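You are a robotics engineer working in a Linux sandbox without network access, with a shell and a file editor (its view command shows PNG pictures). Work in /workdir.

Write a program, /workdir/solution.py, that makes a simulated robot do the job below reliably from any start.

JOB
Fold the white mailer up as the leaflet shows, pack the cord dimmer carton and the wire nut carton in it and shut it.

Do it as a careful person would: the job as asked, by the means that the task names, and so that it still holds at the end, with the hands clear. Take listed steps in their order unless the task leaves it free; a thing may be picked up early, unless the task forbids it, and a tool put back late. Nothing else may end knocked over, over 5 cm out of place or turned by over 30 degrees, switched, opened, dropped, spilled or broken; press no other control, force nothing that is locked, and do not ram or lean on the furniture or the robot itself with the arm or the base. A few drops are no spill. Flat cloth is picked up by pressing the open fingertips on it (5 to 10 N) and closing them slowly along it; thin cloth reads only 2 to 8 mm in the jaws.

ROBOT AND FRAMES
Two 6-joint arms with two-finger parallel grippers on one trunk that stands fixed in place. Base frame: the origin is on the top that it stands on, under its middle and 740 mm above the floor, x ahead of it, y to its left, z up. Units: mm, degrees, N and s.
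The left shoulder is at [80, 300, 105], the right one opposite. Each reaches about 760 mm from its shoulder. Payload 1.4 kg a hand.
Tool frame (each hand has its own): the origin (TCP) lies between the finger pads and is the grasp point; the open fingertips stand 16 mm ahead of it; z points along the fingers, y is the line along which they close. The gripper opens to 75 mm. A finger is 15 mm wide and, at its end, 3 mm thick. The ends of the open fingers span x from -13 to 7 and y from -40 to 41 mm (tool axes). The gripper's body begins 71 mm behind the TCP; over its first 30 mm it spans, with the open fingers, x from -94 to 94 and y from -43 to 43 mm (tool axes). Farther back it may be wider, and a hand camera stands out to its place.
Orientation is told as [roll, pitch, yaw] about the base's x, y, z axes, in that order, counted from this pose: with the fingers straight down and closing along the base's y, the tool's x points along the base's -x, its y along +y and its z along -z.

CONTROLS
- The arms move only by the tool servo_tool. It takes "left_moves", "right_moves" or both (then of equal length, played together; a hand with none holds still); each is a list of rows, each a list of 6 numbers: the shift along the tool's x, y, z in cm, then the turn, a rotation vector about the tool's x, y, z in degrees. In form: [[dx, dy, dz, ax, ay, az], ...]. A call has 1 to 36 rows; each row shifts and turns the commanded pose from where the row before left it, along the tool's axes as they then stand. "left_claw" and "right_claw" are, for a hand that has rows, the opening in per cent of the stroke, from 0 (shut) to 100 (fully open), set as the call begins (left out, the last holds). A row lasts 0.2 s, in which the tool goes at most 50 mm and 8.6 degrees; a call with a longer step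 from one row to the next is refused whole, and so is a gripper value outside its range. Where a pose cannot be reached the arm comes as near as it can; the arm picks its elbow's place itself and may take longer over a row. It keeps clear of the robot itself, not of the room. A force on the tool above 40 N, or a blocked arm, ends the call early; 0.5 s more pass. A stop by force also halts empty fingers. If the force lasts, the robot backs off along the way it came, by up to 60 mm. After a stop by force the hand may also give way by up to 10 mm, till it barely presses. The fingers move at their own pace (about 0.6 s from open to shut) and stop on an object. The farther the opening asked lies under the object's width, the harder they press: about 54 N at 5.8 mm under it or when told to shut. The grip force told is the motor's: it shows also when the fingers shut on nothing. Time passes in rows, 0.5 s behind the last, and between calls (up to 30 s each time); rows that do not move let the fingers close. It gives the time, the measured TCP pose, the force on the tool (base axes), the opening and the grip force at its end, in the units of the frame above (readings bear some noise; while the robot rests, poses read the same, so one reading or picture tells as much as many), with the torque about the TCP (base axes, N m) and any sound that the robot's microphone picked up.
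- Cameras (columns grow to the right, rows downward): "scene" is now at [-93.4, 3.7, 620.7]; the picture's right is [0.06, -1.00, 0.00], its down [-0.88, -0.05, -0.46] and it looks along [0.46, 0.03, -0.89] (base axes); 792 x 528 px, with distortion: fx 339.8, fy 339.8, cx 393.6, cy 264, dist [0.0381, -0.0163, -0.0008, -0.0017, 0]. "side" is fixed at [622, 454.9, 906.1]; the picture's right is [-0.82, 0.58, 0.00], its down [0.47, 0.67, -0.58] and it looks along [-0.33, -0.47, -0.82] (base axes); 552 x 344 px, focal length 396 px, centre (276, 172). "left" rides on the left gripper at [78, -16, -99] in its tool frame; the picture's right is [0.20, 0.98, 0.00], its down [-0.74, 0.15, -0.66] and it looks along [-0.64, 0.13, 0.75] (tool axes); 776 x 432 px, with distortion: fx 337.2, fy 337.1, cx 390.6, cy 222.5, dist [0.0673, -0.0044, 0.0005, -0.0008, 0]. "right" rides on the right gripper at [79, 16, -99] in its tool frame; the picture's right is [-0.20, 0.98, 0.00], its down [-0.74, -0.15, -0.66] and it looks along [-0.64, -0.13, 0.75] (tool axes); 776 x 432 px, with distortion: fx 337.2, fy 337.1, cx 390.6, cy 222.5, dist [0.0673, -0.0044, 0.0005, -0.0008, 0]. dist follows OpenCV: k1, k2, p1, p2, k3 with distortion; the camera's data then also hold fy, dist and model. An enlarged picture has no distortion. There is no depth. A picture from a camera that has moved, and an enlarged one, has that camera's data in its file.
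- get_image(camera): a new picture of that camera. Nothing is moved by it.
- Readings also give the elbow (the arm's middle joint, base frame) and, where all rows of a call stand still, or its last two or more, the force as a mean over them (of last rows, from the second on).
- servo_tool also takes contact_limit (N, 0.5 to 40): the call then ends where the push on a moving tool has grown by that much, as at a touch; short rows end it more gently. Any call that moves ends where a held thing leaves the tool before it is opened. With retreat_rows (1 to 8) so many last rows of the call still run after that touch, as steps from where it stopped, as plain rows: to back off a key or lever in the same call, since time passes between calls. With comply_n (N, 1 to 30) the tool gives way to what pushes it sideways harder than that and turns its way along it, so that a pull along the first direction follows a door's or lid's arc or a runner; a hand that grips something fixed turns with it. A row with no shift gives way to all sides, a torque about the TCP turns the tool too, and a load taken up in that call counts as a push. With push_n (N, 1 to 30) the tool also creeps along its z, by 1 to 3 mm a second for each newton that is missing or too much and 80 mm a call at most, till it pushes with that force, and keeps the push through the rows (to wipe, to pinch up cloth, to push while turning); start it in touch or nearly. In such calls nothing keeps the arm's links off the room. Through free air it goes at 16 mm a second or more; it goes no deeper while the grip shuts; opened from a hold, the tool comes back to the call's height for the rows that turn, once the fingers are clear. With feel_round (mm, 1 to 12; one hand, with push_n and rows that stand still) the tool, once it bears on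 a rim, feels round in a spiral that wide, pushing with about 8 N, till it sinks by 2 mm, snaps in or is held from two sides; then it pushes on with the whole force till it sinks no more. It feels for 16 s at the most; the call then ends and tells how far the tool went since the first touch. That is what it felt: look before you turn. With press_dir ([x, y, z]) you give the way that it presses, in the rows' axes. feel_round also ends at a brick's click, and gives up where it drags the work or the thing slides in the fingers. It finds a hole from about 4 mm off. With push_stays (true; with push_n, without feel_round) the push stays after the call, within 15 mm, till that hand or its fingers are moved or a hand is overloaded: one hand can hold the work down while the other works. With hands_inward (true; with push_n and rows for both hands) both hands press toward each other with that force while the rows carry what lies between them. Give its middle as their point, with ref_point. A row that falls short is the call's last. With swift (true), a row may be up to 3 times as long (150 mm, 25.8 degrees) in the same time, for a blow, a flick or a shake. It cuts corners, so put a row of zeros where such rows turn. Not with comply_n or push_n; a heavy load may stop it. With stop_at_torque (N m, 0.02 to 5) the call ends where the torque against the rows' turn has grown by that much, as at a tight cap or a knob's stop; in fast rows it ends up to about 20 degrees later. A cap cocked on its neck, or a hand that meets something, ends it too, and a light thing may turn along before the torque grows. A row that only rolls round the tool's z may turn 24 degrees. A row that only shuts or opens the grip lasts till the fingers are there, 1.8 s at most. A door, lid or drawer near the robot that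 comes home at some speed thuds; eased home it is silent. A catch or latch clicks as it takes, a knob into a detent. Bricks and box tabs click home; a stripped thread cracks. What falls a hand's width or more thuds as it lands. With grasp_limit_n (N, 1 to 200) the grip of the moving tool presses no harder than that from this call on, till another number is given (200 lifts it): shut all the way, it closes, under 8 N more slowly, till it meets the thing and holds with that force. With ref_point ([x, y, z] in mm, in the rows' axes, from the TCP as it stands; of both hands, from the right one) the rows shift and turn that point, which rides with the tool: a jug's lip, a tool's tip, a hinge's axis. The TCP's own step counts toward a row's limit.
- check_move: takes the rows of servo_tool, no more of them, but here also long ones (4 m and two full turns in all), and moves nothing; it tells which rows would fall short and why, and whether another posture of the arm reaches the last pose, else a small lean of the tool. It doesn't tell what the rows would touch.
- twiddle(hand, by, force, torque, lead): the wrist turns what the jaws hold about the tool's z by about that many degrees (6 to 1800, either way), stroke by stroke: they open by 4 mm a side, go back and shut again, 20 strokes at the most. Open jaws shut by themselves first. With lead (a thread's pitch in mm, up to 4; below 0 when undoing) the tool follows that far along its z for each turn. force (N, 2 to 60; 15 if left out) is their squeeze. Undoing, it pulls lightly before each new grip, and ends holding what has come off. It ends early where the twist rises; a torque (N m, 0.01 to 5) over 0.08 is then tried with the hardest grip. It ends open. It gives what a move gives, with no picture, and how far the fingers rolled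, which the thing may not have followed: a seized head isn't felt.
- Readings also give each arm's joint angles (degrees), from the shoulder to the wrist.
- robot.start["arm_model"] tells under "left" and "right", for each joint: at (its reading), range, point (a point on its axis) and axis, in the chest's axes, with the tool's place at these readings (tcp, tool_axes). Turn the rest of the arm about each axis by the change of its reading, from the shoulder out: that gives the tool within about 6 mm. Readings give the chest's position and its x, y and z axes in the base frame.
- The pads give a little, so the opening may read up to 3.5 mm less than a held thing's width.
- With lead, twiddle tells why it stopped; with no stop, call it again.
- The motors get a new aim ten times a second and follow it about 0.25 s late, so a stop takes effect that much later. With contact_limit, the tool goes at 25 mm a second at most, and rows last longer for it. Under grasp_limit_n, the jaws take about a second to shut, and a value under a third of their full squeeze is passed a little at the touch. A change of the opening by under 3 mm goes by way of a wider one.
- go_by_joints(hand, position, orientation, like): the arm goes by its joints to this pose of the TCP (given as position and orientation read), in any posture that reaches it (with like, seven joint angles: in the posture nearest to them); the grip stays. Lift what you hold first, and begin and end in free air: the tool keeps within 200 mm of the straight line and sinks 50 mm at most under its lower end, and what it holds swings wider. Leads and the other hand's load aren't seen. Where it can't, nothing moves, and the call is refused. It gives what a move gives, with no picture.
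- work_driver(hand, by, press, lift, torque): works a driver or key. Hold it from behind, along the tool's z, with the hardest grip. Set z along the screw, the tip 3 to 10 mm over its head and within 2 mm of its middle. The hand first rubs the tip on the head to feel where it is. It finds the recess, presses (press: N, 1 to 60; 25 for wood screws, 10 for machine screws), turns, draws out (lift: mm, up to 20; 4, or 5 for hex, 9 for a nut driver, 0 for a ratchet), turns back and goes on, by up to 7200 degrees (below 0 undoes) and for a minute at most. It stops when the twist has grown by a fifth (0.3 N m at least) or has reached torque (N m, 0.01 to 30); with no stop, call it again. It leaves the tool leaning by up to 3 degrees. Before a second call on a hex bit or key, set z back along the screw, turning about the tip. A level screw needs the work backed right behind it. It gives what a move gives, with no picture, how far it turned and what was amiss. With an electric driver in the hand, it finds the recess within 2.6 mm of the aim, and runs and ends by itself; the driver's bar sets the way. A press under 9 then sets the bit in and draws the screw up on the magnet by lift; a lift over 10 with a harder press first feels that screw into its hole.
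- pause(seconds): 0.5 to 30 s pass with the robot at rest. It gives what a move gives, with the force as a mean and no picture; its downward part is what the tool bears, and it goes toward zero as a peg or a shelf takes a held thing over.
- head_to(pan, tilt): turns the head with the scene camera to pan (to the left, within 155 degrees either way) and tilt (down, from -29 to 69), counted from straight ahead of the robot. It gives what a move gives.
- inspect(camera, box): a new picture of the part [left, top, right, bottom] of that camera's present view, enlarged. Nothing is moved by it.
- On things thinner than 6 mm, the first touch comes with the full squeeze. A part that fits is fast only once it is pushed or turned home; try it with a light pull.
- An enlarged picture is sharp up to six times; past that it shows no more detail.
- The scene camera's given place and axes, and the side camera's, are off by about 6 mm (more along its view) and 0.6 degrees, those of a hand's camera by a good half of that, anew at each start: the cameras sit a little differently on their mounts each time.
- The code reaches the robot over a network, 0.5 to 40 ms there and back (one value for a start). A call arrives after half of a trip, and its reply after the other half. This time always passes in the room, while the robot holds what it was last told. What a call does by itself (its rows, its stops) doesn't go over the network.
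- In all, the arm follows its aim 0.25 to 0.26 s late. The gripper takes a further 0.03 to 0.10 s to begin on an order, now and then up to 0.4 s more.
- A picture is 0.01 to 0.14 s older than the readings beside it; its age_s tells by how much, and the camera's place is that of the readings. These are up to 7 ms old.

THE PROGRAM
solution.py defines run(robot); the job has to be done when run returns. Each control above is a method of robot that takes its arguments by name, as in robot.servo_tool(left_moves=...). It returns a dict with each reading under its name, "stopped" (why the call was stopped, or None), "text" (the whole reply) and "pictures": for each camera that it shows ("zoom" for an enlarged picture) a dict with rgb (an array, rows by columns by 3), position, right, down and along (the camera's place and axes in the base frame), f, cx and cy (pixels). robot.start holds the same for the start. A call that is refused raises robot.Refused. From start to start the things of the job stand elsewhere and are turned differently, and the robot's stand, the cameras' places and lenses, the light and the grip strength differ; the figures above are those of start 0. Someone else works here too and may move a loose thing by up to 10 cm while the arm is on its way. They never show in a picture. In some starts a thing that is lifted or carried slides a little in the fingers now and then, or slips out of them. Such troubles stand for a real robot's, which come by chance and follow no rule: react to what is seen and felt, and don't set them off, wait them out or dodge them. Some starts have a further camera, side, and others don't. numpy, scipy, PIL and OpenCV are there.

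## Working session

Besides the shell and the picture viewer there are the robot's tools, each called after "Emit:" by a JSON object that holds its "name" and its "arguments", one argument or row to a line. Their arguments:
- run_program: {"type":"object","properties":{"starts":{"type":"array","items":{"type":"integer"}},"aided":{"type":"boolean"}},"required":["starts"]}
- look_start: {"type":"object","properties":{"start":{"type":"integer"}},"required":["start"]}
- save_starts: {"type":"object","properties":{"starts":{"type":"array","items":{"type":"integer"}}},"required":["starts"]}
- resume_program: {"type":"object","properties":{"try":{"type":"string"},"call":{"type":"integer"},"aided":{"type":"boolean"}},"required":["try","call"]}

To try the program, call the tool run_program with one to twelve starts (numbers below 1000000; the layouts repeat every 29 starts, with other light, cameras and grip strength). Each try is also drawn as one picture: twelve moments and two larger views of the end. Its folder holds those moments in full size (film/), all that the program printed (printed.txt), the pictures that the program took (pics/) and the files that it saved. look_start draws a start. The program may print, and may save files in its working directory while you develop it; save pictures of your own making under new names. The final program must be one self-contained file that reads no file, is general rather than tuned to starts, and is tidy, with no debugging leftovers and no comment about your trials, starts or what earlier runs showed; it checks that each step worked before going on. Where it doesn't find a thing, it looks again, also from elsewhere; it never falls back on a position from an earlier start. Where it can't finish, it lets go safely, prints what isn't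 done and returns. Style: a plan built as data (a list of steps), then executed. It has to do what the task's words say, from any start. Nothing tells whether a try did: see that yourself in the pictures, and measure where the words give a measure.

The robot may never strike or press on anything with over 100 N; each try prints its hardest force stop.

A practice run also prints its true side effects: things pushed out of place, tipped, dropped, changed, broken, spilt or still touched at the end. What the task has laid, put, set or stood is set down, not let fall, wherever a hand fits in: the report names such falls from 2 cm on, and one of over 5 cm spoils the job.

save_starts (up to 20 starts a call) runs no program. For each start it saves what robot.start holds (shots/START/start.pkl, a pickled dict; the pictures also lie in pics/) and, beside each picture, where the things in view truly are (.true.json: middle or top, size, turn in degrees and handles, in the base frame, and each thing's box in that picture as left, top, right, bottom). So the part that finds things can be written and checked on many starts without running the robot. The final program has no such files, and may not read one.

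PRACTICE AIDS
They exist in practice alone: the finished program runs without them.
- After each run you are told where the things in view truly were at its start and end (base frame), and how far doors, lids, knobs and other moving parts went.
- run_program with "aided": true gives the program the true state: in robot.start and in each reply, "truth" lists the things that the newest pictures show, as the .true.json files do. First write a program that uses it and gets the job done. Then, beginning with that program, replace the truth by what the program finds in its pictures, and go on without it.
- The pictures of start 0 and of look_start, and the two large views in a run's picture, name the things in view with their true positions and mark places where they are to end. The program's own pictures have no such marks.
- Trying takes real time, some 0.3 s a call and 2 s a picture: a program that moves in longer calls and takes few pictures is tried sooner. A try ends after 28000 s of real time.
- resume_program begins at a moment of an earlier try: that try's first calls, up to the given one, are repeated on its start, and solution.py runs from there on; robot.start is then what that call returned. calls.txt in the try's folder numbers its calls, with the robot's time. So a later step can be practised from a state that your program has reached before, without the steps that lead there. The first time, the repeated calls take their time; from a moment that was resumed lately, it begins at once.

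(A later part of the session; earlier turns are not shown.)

```bash
cd /workdir; cat src/c_card.py src/h_fold.py src/i_shut.py src/j_plan.py
```

```text
# ---------------------------------------------------------------- the mailer
# Its frame lies under the middle of its floor, x toward the front wall. Outlines are those of the flat blank.
# Left and right are as seen from before the front wall.

def both_halves(half):
    return half + [(x, -y) for x, y in reversed(half)]


def mailer_panels():
    """For each panel: its parent, a point on its crease, the crease's axis and its outline."""
    panels = {
        'floor': (None, None, None, both_halves([(51.5, 88.3), (-51.5, 88.3)])),
        'front': ('floor', (51.5, 0), -Y, both_halves([(114.6, 85), (51.5, 85)])),
        'back': ('floor', (-51.5, 0), Y, both_halves([(-51.5, 85), (-114.5, 85)])),
        'lid': ('back', (-114.5, 0), Y, both_halves([(-114.5, 77), (-213.6, 77)])),
        'flap': ('lid', (-213.6, 0), Y, both_halves([(-213.6, 72.7), (-252, 72.7), (-266, 66.8), (-271.9, 53)]))}
    ear = [(112.8, 85), (111.3, 108.3), (97, 132.7), (54.5, 132.7), (54.5, 85)]
    for hand, s in SIDE.items():
        for name, parent, y, outline in (
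                ('front ear', 'front', 85, ear),
                ('back ear', 'back', 85, [(-x, y) for x, y in reversed(ear)]),
                ('outer', 'floor', 88.3, [(53.4, 88.3), (53.4, 151.3), (-53.4, 151.3), (-53.4, 88.3)]),
                ('top', hand + ' outer', 151.3, [(49.4, 151.3), (49.4, 158), (-49.4, 158), (-49.4, 151.3)]),
                ('inner', hand + ' top', 158, [(49.4, 158), (46.3, 219.65), (-46.3, 219.65), (-49.4, 158)]),
                ('wing', 'lid', 77, [(-116.7, 77), (-121.5, 94), (-131.1, 108), (-144.3, 120.6), (-160, 131.1),
                                     (-189.2, 131.1), (-208.5, 77)])):
            panels[hand + ' ' + name] = (parent, (0, -s * y), -s * X, [(a, -s * b) for a, b in outline])
    return panels


PANELS = mailer_panels()


def folded(angles):
    """For each panel, the pose that takes it from the flat blank to where these crease angles put it."""
    frames = {}
    for name, (parent, point, axis, _) in PANELS.items():
        frames[name] = frames[parent] if parent else np.eye(4)
        if angles.get(name):
            frames[name] = frames[name] @ turn((*point, 1.5), axis, angles[name])
    return frames


def placed_panels(box, angles):
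    return box @ np.array(list(folded(angles).values()))


def lineage(name):
    """A panel and those that it hangs on."""
    return [name] + lineage(PANELS[name][0]) if name else []


# ---------------------------------------------------------------- front wall and back wall

CREASE = np.array([51.5, 0, 1.5])
CORNER_GRIP = pointing((86.5, 66, 1.5), toward(30), toward(120))
MIDDLE_GRIP = pointing((86.5, -25, 1.5), toward(0), toward(-90))
CLEAR_OF_MAST = 340  # how far out the box has to be for its lid to rise past the mast


def front_wall(angle):
    return folded({'front': angle})['front']


def pinch(job, hand, what):
    job.grip(hand, 0)
    if not 1 < job.width(hand) < 4.5:
        raise Trouble('the %s is not in the fingers' % what)


def release(job, hand, width, back):
    job.grip(hand, width, rows=2)
    job.go(hand, backed(job.goal(hand), back))


def break_front_edge(job):
    """Squeezes the flat front wall between crease and edge and rolls it up, so that its edge stays off the table."""
    def at(angle, width, depth, x=44):
        return job.box @ tool((x, 40, 3 - depth), Y, (-angle, 0), (1, -width / 2, 16))

    job.reach({'left': at(-2.5, 75, -50)}, {'left': 75})
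    job.confirm()
    job.go('left', at(-2.5, 75, -8))
    job.go('left', at(-2.5, 75, 14), mm=7)
    job.grip('left', 45, 13, 1)
    width = job.width('left')
    x = apply(inv(job.box) @ job.now('left'), (1, -width / 2, 16))[0]
    if width < 55:
        raise Trouble('the finger missed the edge of the front wall')
    job.go('left', at(13, width, 14, x), deg=3)
    job.wait(5)
    job.go('left', at(6.5, job.width('left'), 12, x), deg=4)
    job.go('left', at(6.5, 75, 10, x), width=75, grasp_limit_n=200)
    job.go('left', at(5, 75, -2, x), at(0, 75, -50, x))


def take_front_wall(job):
    """Wedges a finger under the front wall, pinches it and folds it up, while the other hand holds the blank."""
    def wedge(x, z):
        return job.box @ placed((x, 70, z), (front_wall(40) @ CORNER_GRIP)[:3, :3], (7, 18, 16))

    def wall(angle):
        return job.box @ front_wall(angle) @ CORNER_GRIP

    hold, first = job.box @ placed((-175, -110, 3), leaning(240, 8, 150)), max(job.angles['front'], 40)
    if job.angles['front'] < 25:
        job.reach({'right': raised(hold, 50), 'left': wedge(126, 40)}, {'right': 10, 'left': 30})
        job.confirm()
        job.go_both({'right': raised(hold, 7), 'left': wedge(124, 6)})
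        job.go_both({'right': job.arm['right'].loaded(hold, -22 * Z), 'left': wedge(124, -0.5)}, mm=5)
        job.go('left', wedge(106, -0.5), mm=5)
    else:
        job.reach({'left': backed(wall(first), 45)}, {'left': 50})
        job.confirm()
    job.go('left', wall(first), mm=6)
    pinch(job, 'left', 'front wall')
    job.play({'left': [raised(wall(a), -4) for a in np.linspace(first + 5, 80, 6)]})
    if job.angles['front'] < 25:
        job.go('right', raised(hold, 60))
    return inv(job.box @ front_wall(80)) @ job.now('left')


def raise_walls(job):
    """With the back wall held flat, swings the floor over onto it by the front wall, and back again."""
    def carrying(box, swing, angle, slide=0):
        return box @ pose(apply(turn(CREASE * [-1, 1, 1], -Y, swing), CREASE) - CREASE + slide * X) @ front_wall(angle) @ grip

    def wall_at(swing):
        return np.interp(swing, (0, 50, 85, 120, 141), (80, 72, 76, 98, 114))

    def swung(swing, strut, push, slide):
        force = job.box[:3, :3] @ rot(-Y, swing) @ (-strut, 0, push)
        return job.arm['left'].loaded(carrying(job.box, swing, wall_at(swing), slide), force, apply(inv(grip), CREASE + 60 * Y))

    grip = take_front_wall(job)
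    job.play({'left': [carrying(K, 0, 80) for K in line(job.box, flat(322, -5, -4), 12, 4)]})
    job.box = level(job.now('left') @ inv(carrying(np.eye(4), 0, 80)))
    hold = job.box @ placed((-94, -64, 3), leaning(221, 40, 292))
    job.travel({'right': raised(hold, 60)}, {'right': 0})
    job.go('right', raised(hold, 10), hold)
    job.go('right', job.arm['right'].loaded(hold, -18 * Z))
    job.play({'left': [swung(a, 4 + a / 60, 1 + a / 50, -6) for a in np.linspace(6, 117, 19)]})
    job.go('right', hold, backed(hold, 55), pose((0, -45, 125)) @ backed(hold, 55), parked('right'))
    job.play({'left': [swung(a, 5, 4, -4) for a in np.linspace(122, 141, 4)]})
    job.wait(9)
    away = CLEAR_OF_MAST - job.box[0, 3]
    job.play({'left': [swung(a, 5, 1, slide) for a, slide in np.linspace((135, 4), (100, away), 6)]
              + [swung(a, 5, -1.5, away) for a in np.linspace(95, 55, 8)]})
    job.box = job.box @ flat(away, 0, 0)
    shift = untwist(inv(job.box) @ flat(305, -10, 0))
    job.play({'left': [carrying(job.box @ twist(shift * k / 9), a, wall_at(a)) for k, a in enumerate(np.linspace(48, 0, 9), 1)]})
    job.box = job.box @ twist(shift)
    job.play({'left': [raised(carrying(job.box, 0, a), -4) for a in np.linspace(85, 120, 6)]})
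    job.wait(7)
    job.go('left', carrying(job.box, 0, 75))
    release(job, 'left', 40, 50)


def slide_box(job, hand, grip, path, look=True):
    """Pinches the front wall and slides the box along the path."""
    T = job.box @ front_wall(job.angles['front']) @ grip
    job.reach({hand: backed(T, 50)}, {hand: 32})
    if look:
        job.confirm()
    job.go(hand, T)
    pinch(job, hand, 'front wall')
    grip = inv(job.box) @ job.now(hand)
    job.play({hand: [K @ grip for K in path]})
    job.box = level(job.now(hand) @ inv(grip))
    release(job, hand, 32, 60)


def at_home(job):
    return np.less(gap(job.box, job.home), (20, 6)).all() and job.box[0, 3] < job.table_edge - 48


def turn_box(job):
    """Turns the box so that its front wall faces the robot; also brings it back if it has strayed."""
    far = -60 < yaw_of(job.box) < 100
    if far:
        slide_box(job, 'left', CORNER_GRIP, line(job.box, flat(min(job.table_edge - 30, 300), 15, 111), 12, 7.2))
    if not at_home(job):
        hand = 'left' if job.box[1, 3] > -50 else 'right'
        slide_box(job, hand, sided(hand, MIDDLE_GRIP), line(job.box, job.home, 12, 6), not far)


# ---------------------------------------------------------------- ears
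# From here on, poses are given for the left hand at the turned box; Job.on mirrors them for the right one.

def panel(name, angles):
    return HALF_TURN @ folded(angles)[name]


@contextmanager
def side_held(job, hand, approach, width):
    """Holds the flat side panel down with the other hand, while this one begins at `approach`."""
    other = OTHER[hand]
    hold = job.on(other, placed((0, 180, 3), leaning(90, 20, 90)))
    job.reach({other: backed(hold, 70), hand: approach}, {other: 66, hand: width})
    job.confirm()
    job.go(other, backed(hold, 10), hold, mm=15)
    job.go(other, job.arm[other].loaded(hold, -22 * Z))
    yield
    job.go(other, hold, backed(hold, 70))


def stand_front_wall(job):
    """Pushes the front wall far inward, so that it springs back to upright."""
    def at(angle, off=0):
        F = panel('front', {'front': angle})
        R = leaning(150, np.interp(angle, (70, 120), (34, 16)), 95)
        return job.on('left', poking(apply(F, (103.5, -35, -off)), F[:3, 2], R))

    first = job.angles['front']
    with side_held(job, 'left', raised(at(first, 18), 50), 0):
        job.go('left', at(first, 18), *[at(a) for a in np.linspace(first, 140, 9)])
        for force, angle in ((12, 146), (20, 150)):
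            inward = (job.box @ front_wall(angle))[:3, 2]
            job.go('left', job.arm['left'].loaded(at(angle), force * unit(inward - 0.5 * Z)))
        job.wait(11)
        job.go('left', *[at(a) for a in np.linspace(142, 85, 7)], at(85, 12), raised(at(85, 12), 50))


def fold_back_ear(job, hand):
    """Pushes the ear round low down, where the wall does not give way."""
    def at(angle, off=0):
        F = panel('left back ear', {'back': job.angles['back'], 'left back ear': angle})
        u = np.clip((angle - 15) / 130, 0, 1)
        R = leaning(*[np.interp(angle, (10, 65, 145), v) for v in ((93, 120, 172), (56, 54, 36), (182, 215, 90))])
        point = apply(F, (-63.5 - 8 * u, u - 123, 0)) - off * unit(F[:3, 2] * [1, 1, 0])
        return job.on(hand, poking(point, F[:3, 2], R))

    first = job.angles[hand + ' back ear']
    with side_held(job, hand, backed(at(first, 24), 60), 0):
        job.go(hand, at(first, 24))
        job.go(hand, *[at(a) for a in np.linspace(first, 135, 16)], mm=9, deg=8.4)
        job.wait(9)
        job.go(hand, *[at(a) for a in np.linspace(127, 110, 4)], deg=8.4)
        job.go(hand, raised(at(110), 75))


def fold_front_ear(job, hand):
    """Pinches the ear and folds it far round, then sets the wall upright by it."""
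    def at(angle, wall=min(job.angles['front'], 86)):
        grip = pointing((85.5, -118, 1.5), toward(-8), toward(82))
        F = panel('left front ear', {'front': wall, 'left front ear': angle})
        return job.on(hand, F @ turn(apply(grip, TIP), -X, max(18 - angle, 0)) @ grip)

    first = job.angles[hand + ' front ear']
    with side_held(job, hand, backed(at(first), 60), 48):
        job.go(hand, at(first), at(max(first, 12)))
        job.play({hand: [at(max(first, 18))] * 3}, {hand: 0})
        job.play({hand: [at(a) for a in np.linspace(max(first, 18) + 7, 149, 17)]})
        job.wait(8)
        job.go(hand, *[at(*knot) for knot in np.linspace((142, 87), (115, 94), 5)])
        job.grip(hand, 26, rows=2)
        job.go(hand, backed(at(112, 88), 60))


# ---------------------------------------------------------------- side walls
# The worker's knots: how far out and how high its inner fingertip is, its lean outward and toward the robot, its x.

RAISE = [(194, 25, 52, -3, -12), (183, 50, 53, -2, -12), (167, 75, 50, 5, -12), (150, 93, 46, 15, -12),
         (131, 106, 42, 24, -12), (110, 113, 36, 28, -12), (88, 116, 30, 30, -12), (68, 112, 24, 32, -12)]
OVER = [(54, 102, 20, 35, -8), (46, 86, 17, 37, -4), (46, 68, 15, 38, 0)]
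OVER_AGAIN = [(140, 85, 50, 20, -12), (96, 82, 50, 28, -10), (70, 82, 38, 32, -6), OVER[-1]]
DOWN = [(44, 54, 10, 40, 4), (42, 40, 5, 41, 8), (41, 22, 0, 41, 9)]


def worker(job, hand, knot, width=0):
    out, z, lean_out, lean_in, x = knot
    return job.on(hand, placed((x, out, z), rot(X, -lean_out) @ leaning(180, lean_in, 180), (1, -width / 2, 16)))


def lid_holder(job, hand, angle):
    return job.on(hand, panel('back', {'back': angle}) @ pointing((-156.5, -66, 1.5), toward(250), toward(340)))


def raise_side(job, hand):
    """Raises a side panel and bends it over the ears. The other hand, on the lid, tips the box to let
    a finger under and then holds it down. A panel that has sprung open again needs no tipping."""
    other, lean = OTHER[hand], job.angles['back']
    hold, upright = lid_holder(job, other, lean), lid_holder(job, other, max(lean, 84))
    near = turn(apply(backed(hold, 68), TIP), Z, 10 * SIDE[other]) @ backed(hold, 68)
    sprung = job.angles[hand + ' top'] + job.angles[hand + ' inner'] > 50
    first = worker(job, hand, OVER_AGAIN[0], 50) if sprung else worker(job, hand, (250, 60, 48, -3, -12))
    job.reach({other: near, hand: first}, {other: 50, hand: 50 if sprung else 0})
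    job.confirm()
    job.go_both({other: hold, hand: first if sprung else worker(job, hand, (240, 6, 48, -3, -12))})
    pinch(job, other, 'lid')
    if not sprung:
        tipped = job.on(hand, turn((0, -88, 0), X, 5)) @ inv(job.on(hand, np.eye(4))) @ upright
        job.go(other, upright, raised(tipped, 3))
        job.go(hand, worker(job, hand, (197, 5, 48, -3, -12)), mm=10)
    job.go(other, upright, job.arm[other].loaded(upright, -18 * Z), mm=10)
    if not sprung:
        job.go(hand, *[worker(job, hand, knot) for knot in RAISE], mm=12)
        job.go(hand, worker(job, hand, RAISE[-1], 50), width=50, mm=9)
    job.go(hand, *[worker(job, hand, knot, 50) for knot in (OVER_AGAIN if sprung else OVER)], mm=12)


def ease(job, hand):
    """Goes from the full squeeze to a light grip. The gripper follows such a change only from a hard squeeze."""
    for _ in range(4):
        job.grip(hand, 0, 8)
        if job.reply[hand + '_grasp_force'] < 17:
            return
        job.grip(hand, 14, rows=1)
        job.grip(hand, 0, rows=1)


def roll_side(job, hand):
    """Rolls a side wall in, squeezes it, drags its tab down into the slot under a light grip and presses it home."""
    def astride(z):
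        return worker(job, hand, (80, z, 0, 39, 9), 10)

    def on_top(z):
        return job.on(hand, placed((0, 84, z), leaning(180, 18, 90), (1.5, 0, 16)))

    other, clicks = OTHER[hand], job.clicks
    raise_side(job, hand)
    job.go(other, job.arm[other].loaded(lid_holder(job, other, 91), -12 * Z + 2.5 * job.box[:3, 0]))
    job.go(hand, *[worker(job, hand, knot, 50) for knot in DOWN], mm=12)
    for _ in range(2):
        job.go(hand, worker(job, hand, (59, 20, 0, 41, 9), 32), width=32, mm=8)
        job.go(hand, astride(21), width=0)
        ease(job, hand)
        job.go(hand, astride(10), mm=3)
        job.go(hand, astride(14), width=30, grasp_limit_n=200)
        if job.clicks > clicks:
            break
    job.go(hand, backed(job.goal(hand), 80))
    job.go(hand, on_top(100), width=0)
    job.go(hand, on_top(69), on_top(66), job.arm[hand].loaded(on_top(66), -22 * Z))
    job.go(other, lid_holder(job, other, 90), lid_holder(job, other, 83), mm=6)
    job.grip(other, 44)
    job.go(other, backed(lid_holder(job, other, 85), 73))
    job.go(hand, on_top(66), on_top(100))
    if job.clicks == clicks:
        raise Trouble('the tab did not click into its slot')


# ---------------------------------------------------------------- packing

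def packed(job, name):
    """Whether the carton's colour is seen in the box."""
    colour, (length, width, height), under = CARTONS[name]
    view, inside = job.close_view(), apply(job.box, block(range(-46, 47), range(-76, 77), [under + height]))
    return sample(view.tinted(colour), view.project(inside)[None]).sum() > 0.3 * length * width


def pack(job, name):
    """Carries a carton low over the table, lifts it over the side wall and sets it down inside."""
    if packed(job, name):
        return
    hand, _ = take(job, name, job.find_carton(name))
    height = CARTONS[name].level
    inside, over, beside, low = (job.on(hand, tool(point, Y)) for point in (
        (-2, 0, height + 5), (-12, 0, 87), (-12, 250, 87), (-12, 250, 30)))
    lifted = raised(job.goal(hand), 25)
    ways = [job.arm[hand].along(lifted, low, bulge) for bulge in (0, 40)]
    job.play({hand: [lifted] + max(ways, key=lambda way: min(5, *map(job.arm[hand].room, way)))}, carrying=True)
    try:
        job.confirm()
        job.go(hand, beside, over, raised(inside, 45 - height), carrying=True)
        job.go(hand, raised(inside, -1), mm=12, carrying=True)
    except Trouble:
        if job.width(hand) > 30:
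            job.go(hand, *([over, beside] if gap(job.now(hand), low)[0] > 80 else []), low, raised(low, -26))
        raise
    job.grip(hand, job.width(hand) + 6)
    job.go(hand, raised(inside, 45 - height), over, beside)
    job.park()
    job.look()
    if not packed(job, name):
        raise Trouble('the %s is not seen in the box' % name)


# ---------------------------------------------------------------- the lid

@contextmanager
def wall_held(job, hand, approach, width):
    """Holds the box down by a side wall with the other hand, while this one begins at `approach`."""
    def at(y, z):
        return job.on(other, placed((0, y, z), leaning(90, 35, 180), (1.5, 1.5, 16)))

    other = OTHER[hand]
    job.reach({other: at(111, 95), hand: approach}, {other: 0, hand: width})
    job.confirm()
    job.steer({other: line(job.goal(other), at(84, 71))}, (1, 1, 0), rows=2, rounds=2)
    job.go(other, raised(job.goal(other), -7), job.arm[other].loaded(at(84, 66), -24 * Z))
    if gap(job.now(other), at(84, 66))[0] > 15:
        raise Trouble('the finger slipped off the side wall')
    yield
    job.go(other, at(84, 66), at(111, 95))


def crease_wings(job):
    """Folds both wings as far as a pinch allows, each hand holding the lid for the other."""
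    def wing(hand, angle):
        F = panel('left wing', {'back': job.angles['back'], 'left wing': angle})
        return job.on(hand, F @ pointing((-172.5, -105, 1.5), toward(237), toward(327)))

    first = {h: wing(h, job.angles[h + ' wing']) for h in SIDE}
    job.reach({h: backed(T, 45) for h, T in first.items()}, dict.fromkeys(SIDE, 36))
    job.confirm()
    job.go_both(first)
    job.play({h: [T] * 3 for h, T in first.items()}, dict.fromkeys(SIDE, 0))
    job.play({h: [wing(h, a) for a in np.linspace(job.angles[h + ' wing'], 45, 8)] for h in SIDE})
    for hand in SIDE:
        job.play({hand: [wing(hand, a) for a in np.linspace(52, 107, 9)]})
        job.wait(6)
        job.play({hand: [wing(hand, a) for a in np.linspace(100, 45, 9)]})
    job.go_both({h: wing(h, 52) for h in SIDE})
    job.play({h: [wing(h, 52)] * 2 for h in SIDE}, dict.fromkeys(SIDE, 30))
    job.go_both({h: backed(wing(h, 52), 50) for h in SIDE})


def squeeze_wing(job, hand):
    """Squeezes a wing flat against the lid for a moment, so that it springs back to square."""
    def astride(y):
        return job.on(hand, panel('back', job.angles) @ pointing((-172.5, -y, 1.5), toward(252), toward(342)))

    with wall_held(job, hand, astride(135), 75):
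        job.go(hand, astride(50), mm=10)
        job.grip(hand, 0)
        job.go(hand, astride(135), width=min(job.width(hand) + 17, 75), mm=10)


def fold_flap(job):
    """Bends the lid's crease once and folds the flap only so far that it stays springy and holds the lid."""
    def at(lid, flap):
        F = panel('flap', {'back': job.angles['back'], 'lid': lid, 'flap': flap})
        return job.on('left', F @ pointing((-245.6, -48, 1.5), toward(240), toward(330)))

    first = at(job.angles['lid'], job.angles['flap'])
    with wall_held(job, 'left', backed(first, 50), 44):
        job.go('left', first)
        pinch(job, 'left', 'flap')
        knots = (15, 3), (30, 8), (28, 28), (18, 50), (8, 70), (3, 85), (5, 60), (9, 42)
        job.go('left', *[at(*knot) for knot in knots], deg=6)
        release(job, 'left', 30, 50)


def open_lid(job):
    """Hooks a fingertip under the flap from the side and bends the lid back, so that it stands up again."""
    def at(lid, flap, under=0, out=0):
        F = panel('flap', {'back': job.angles['back'], 'lid': lid, 'flap': flap})
        return job.on('left', placed(apply(F, (-245.6, -72.7 - out, 3 + under)), leaning(90, 52, 240), (7, 0, -4)))

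    now = job.angles['lid'], job.angles['flap']
    with wall_held(job, 'left', at(*now, 14, 45), 0):
        job.go('left', at(*now, 14), *[at(*knot) for knot in np.linspace(now, (-45, now[1] - 20), 12)], mm=12)
        job.wait(8)
        job.go('left', *[at(*knot) for knot in np.linspace((-40, now[1] - 20), (20, now[1]), 6)], at(20, now[1], 0, 45))


# The lid's angle, the flap's angle and the tool's lean, with the back wall drawn against its stop.
CURL = ((6, 50, 27), (14, 66, 22), (23, 86, 20), (32, 101, 17), (41, 109, 17))
TUCK = ((48, 112, 17), (55, 110, 17), (62, 105, 17))
DRAWN = 91


def shut_lid(job):
    """Draws the lid down by its flap, tucks the flap in behind the front wall and presses the lid home."""
    def on_flap(lid, flap, tilt, back=DRAWN, along=38, off=0):
        F = panel('flap', {'back': back, 'lid': lid, 'flap': flap})
        return job.on('left', placed(apply(F, (-213.6 - along, -35, -off)), leaning(180, tilt, 90), (1, -25, 16)))

    def on_lid(lid, tilt, width=62):
        F = panel('lid', {'back': DRAWN, 'lid': lid})
        return job.on('left', placed(apply(F, (-168.5, -35, 0)), leaning(180, tilt, 90), (1, width / 2, 16)))

    if job.angles['lid'] > 25:
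        open_lid(job)
        job.park()
        job.look({'lid': 10, 'flap': 40})
    now = job.angles['lid'], job.angles['flap']
    behind, touch = on_flap(*now, 35, job.angles['back'], 42, 16), on_flap(*now, 32, job.angles['back'], 40)
    curl = [touch] + [on_flap(*knot) for knot in CURL]
    with wall_held(job, 'left', pose(-100 * job.box[:3, 1]) @ behind, 50):
        job.go('left', behind, touch)
        if job.steer({'left': [T for A, B in zip(curl, curl[1:]) for T in line(A, B, 6)]}, rows=3) > 4:
            raise Trouble('the lid catches')
        lead = pose(0.9 * (job.goal('left') - curl[-1])[:3, 3])
        job.go('left', *[lead @ on_flap(lid, flap + job.angles['front'] - 86, tilt) for lid, flap, tilt in TUCK], mm=8)
        job.go('left', on_lid(72, 12, 50), on_lid(79, 6, 50), mm=6)
        job.go('left', on_lid(90, -5), width=62, mm=6)
        job.go('left', job.arm['left'].loaded(on_lid(90, -5), -8 * Z, (1, 31, 16)))
        job.wait(10)
        job.go('left', on_lid(90, -5), raised(on_lid(90, -5), 25), mm=5)
        job.go('left', raised(on_lid(90, 10), 60))


# ---------------------------------------------------------------- the plan

# `creases` tells for each crease that the step changes its expected angle and the least one that will do.
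Step = namedtuple('Step', 'what action arguments creases', defaults=((), {}))
PLAN = [
    Step('find the flat mailer', find_blank),
    Step('check the arms against the cameras', calibrate, (5,)),
    Step('survey the table', survey),
    *[Step('make room by the ' + name, clear_away, (name,)) for name in CARTONS],
    Step('draw the blank between the hands', draw_blank),
    Step('check the arms at the place of work', calibrate, (12,)),
    Step('break the crease of the front wall', break_front_edge, (), {'front': (5, 2)}),
    Step('raise the front wall and the back wall', raise_walls, (), {'front': (67, 50), 'back': (67, 55)}),
    Step('turn the box round', turn_box, (), {'front': (67, 50), 'back': (67, 55)}),
    Step('stand the front wall upright', stand_front_wall, (),
         {'front': (89, 83), 'left front ear': (-20, -45), 'right front ear': (-20, -45)}),
    *[Step('fold the %s %s ear in' % (hand, wall), action, (hand,), {'%s %s ear' % (hand, wall): (87, 81)})
      for hand in SIDE for wall, action in (('back', fold_back_ear), ('front', fold_front_ear))],
    *[Step('roll the %s side wall in' % hand, roll_side, (hand,),
           {'back': (84, 78), hand + ' outer': (90, 82), hand + ' top': (91, 75), hand + ' inner': (88, 75)}) for hand in SIDE],
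    *[Step('pack the ' + name, pack, (name,)) for name in CARTONS],
    Step('crease the wings of the lid', crease_wings, (), {'left wing': (60, 45), 'right wing': (60, 45)}),
    *[Step('fold the %s wing square' % hand, squeeze_wing, (hand,), {hand + ' wing': (92, 85)}) for hand in SIDE],
    Step('fold the flap', fold_flap, (), {'lid': (5, -5), 'flap': (40, 25)}),
    Step('shut the lid', shut_lid, (), {'back': (91, 80), 'lid': (91, 84), 'flap': (88, 60)})]
ATTEMPTS = 3


def perform(job, step):
    """Does one step and sees that it worked; after a trouble it lets go, looks again and begins it anew."""
    expected = {crease: angle for crease, (angle, _) in step.creases.items()}
    for attempt in range(1, ATTEMPTS + 1):
        try:
            if job.angles['front'] > 78 and job.angles['lid'] < 20 and not at_home(job) and step.action is not turn_box:
                turn_box(job)
                job.park()
                job.look()
            step.action(job, *step.arguments)
            if step.creases:
                job.park()
                job.look(expected)
            for crease, (_, least) in step.creases.items():
                if job.angles[crease] < least:
                    raise Trouble('the %s stands at only %.0f degrees' % (crease, job.angles[crease]))
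            return
        except (Trouble, job.robot.Refused) as trouble:
            job.withdraw()
            if attempt == ATTEMPTS:
                raise Stuck(trouble)
            print('%s: %s; trying again' % (step.what, trouble))
            job.look(expected)


def run(robot):
    job = Job(robot)
    for number, step in enumerate(PLAN):
        try:
            perform(job, step)
        except (Stuck, Trouble, robot.Refused) as trouble:
            print('Stopped: %s.\nNot done: %s.' % (trouble, '; '.join(s.what for s in PLAN[number:])))
            return
    print('The mailer is folded, packed and shut.')
```

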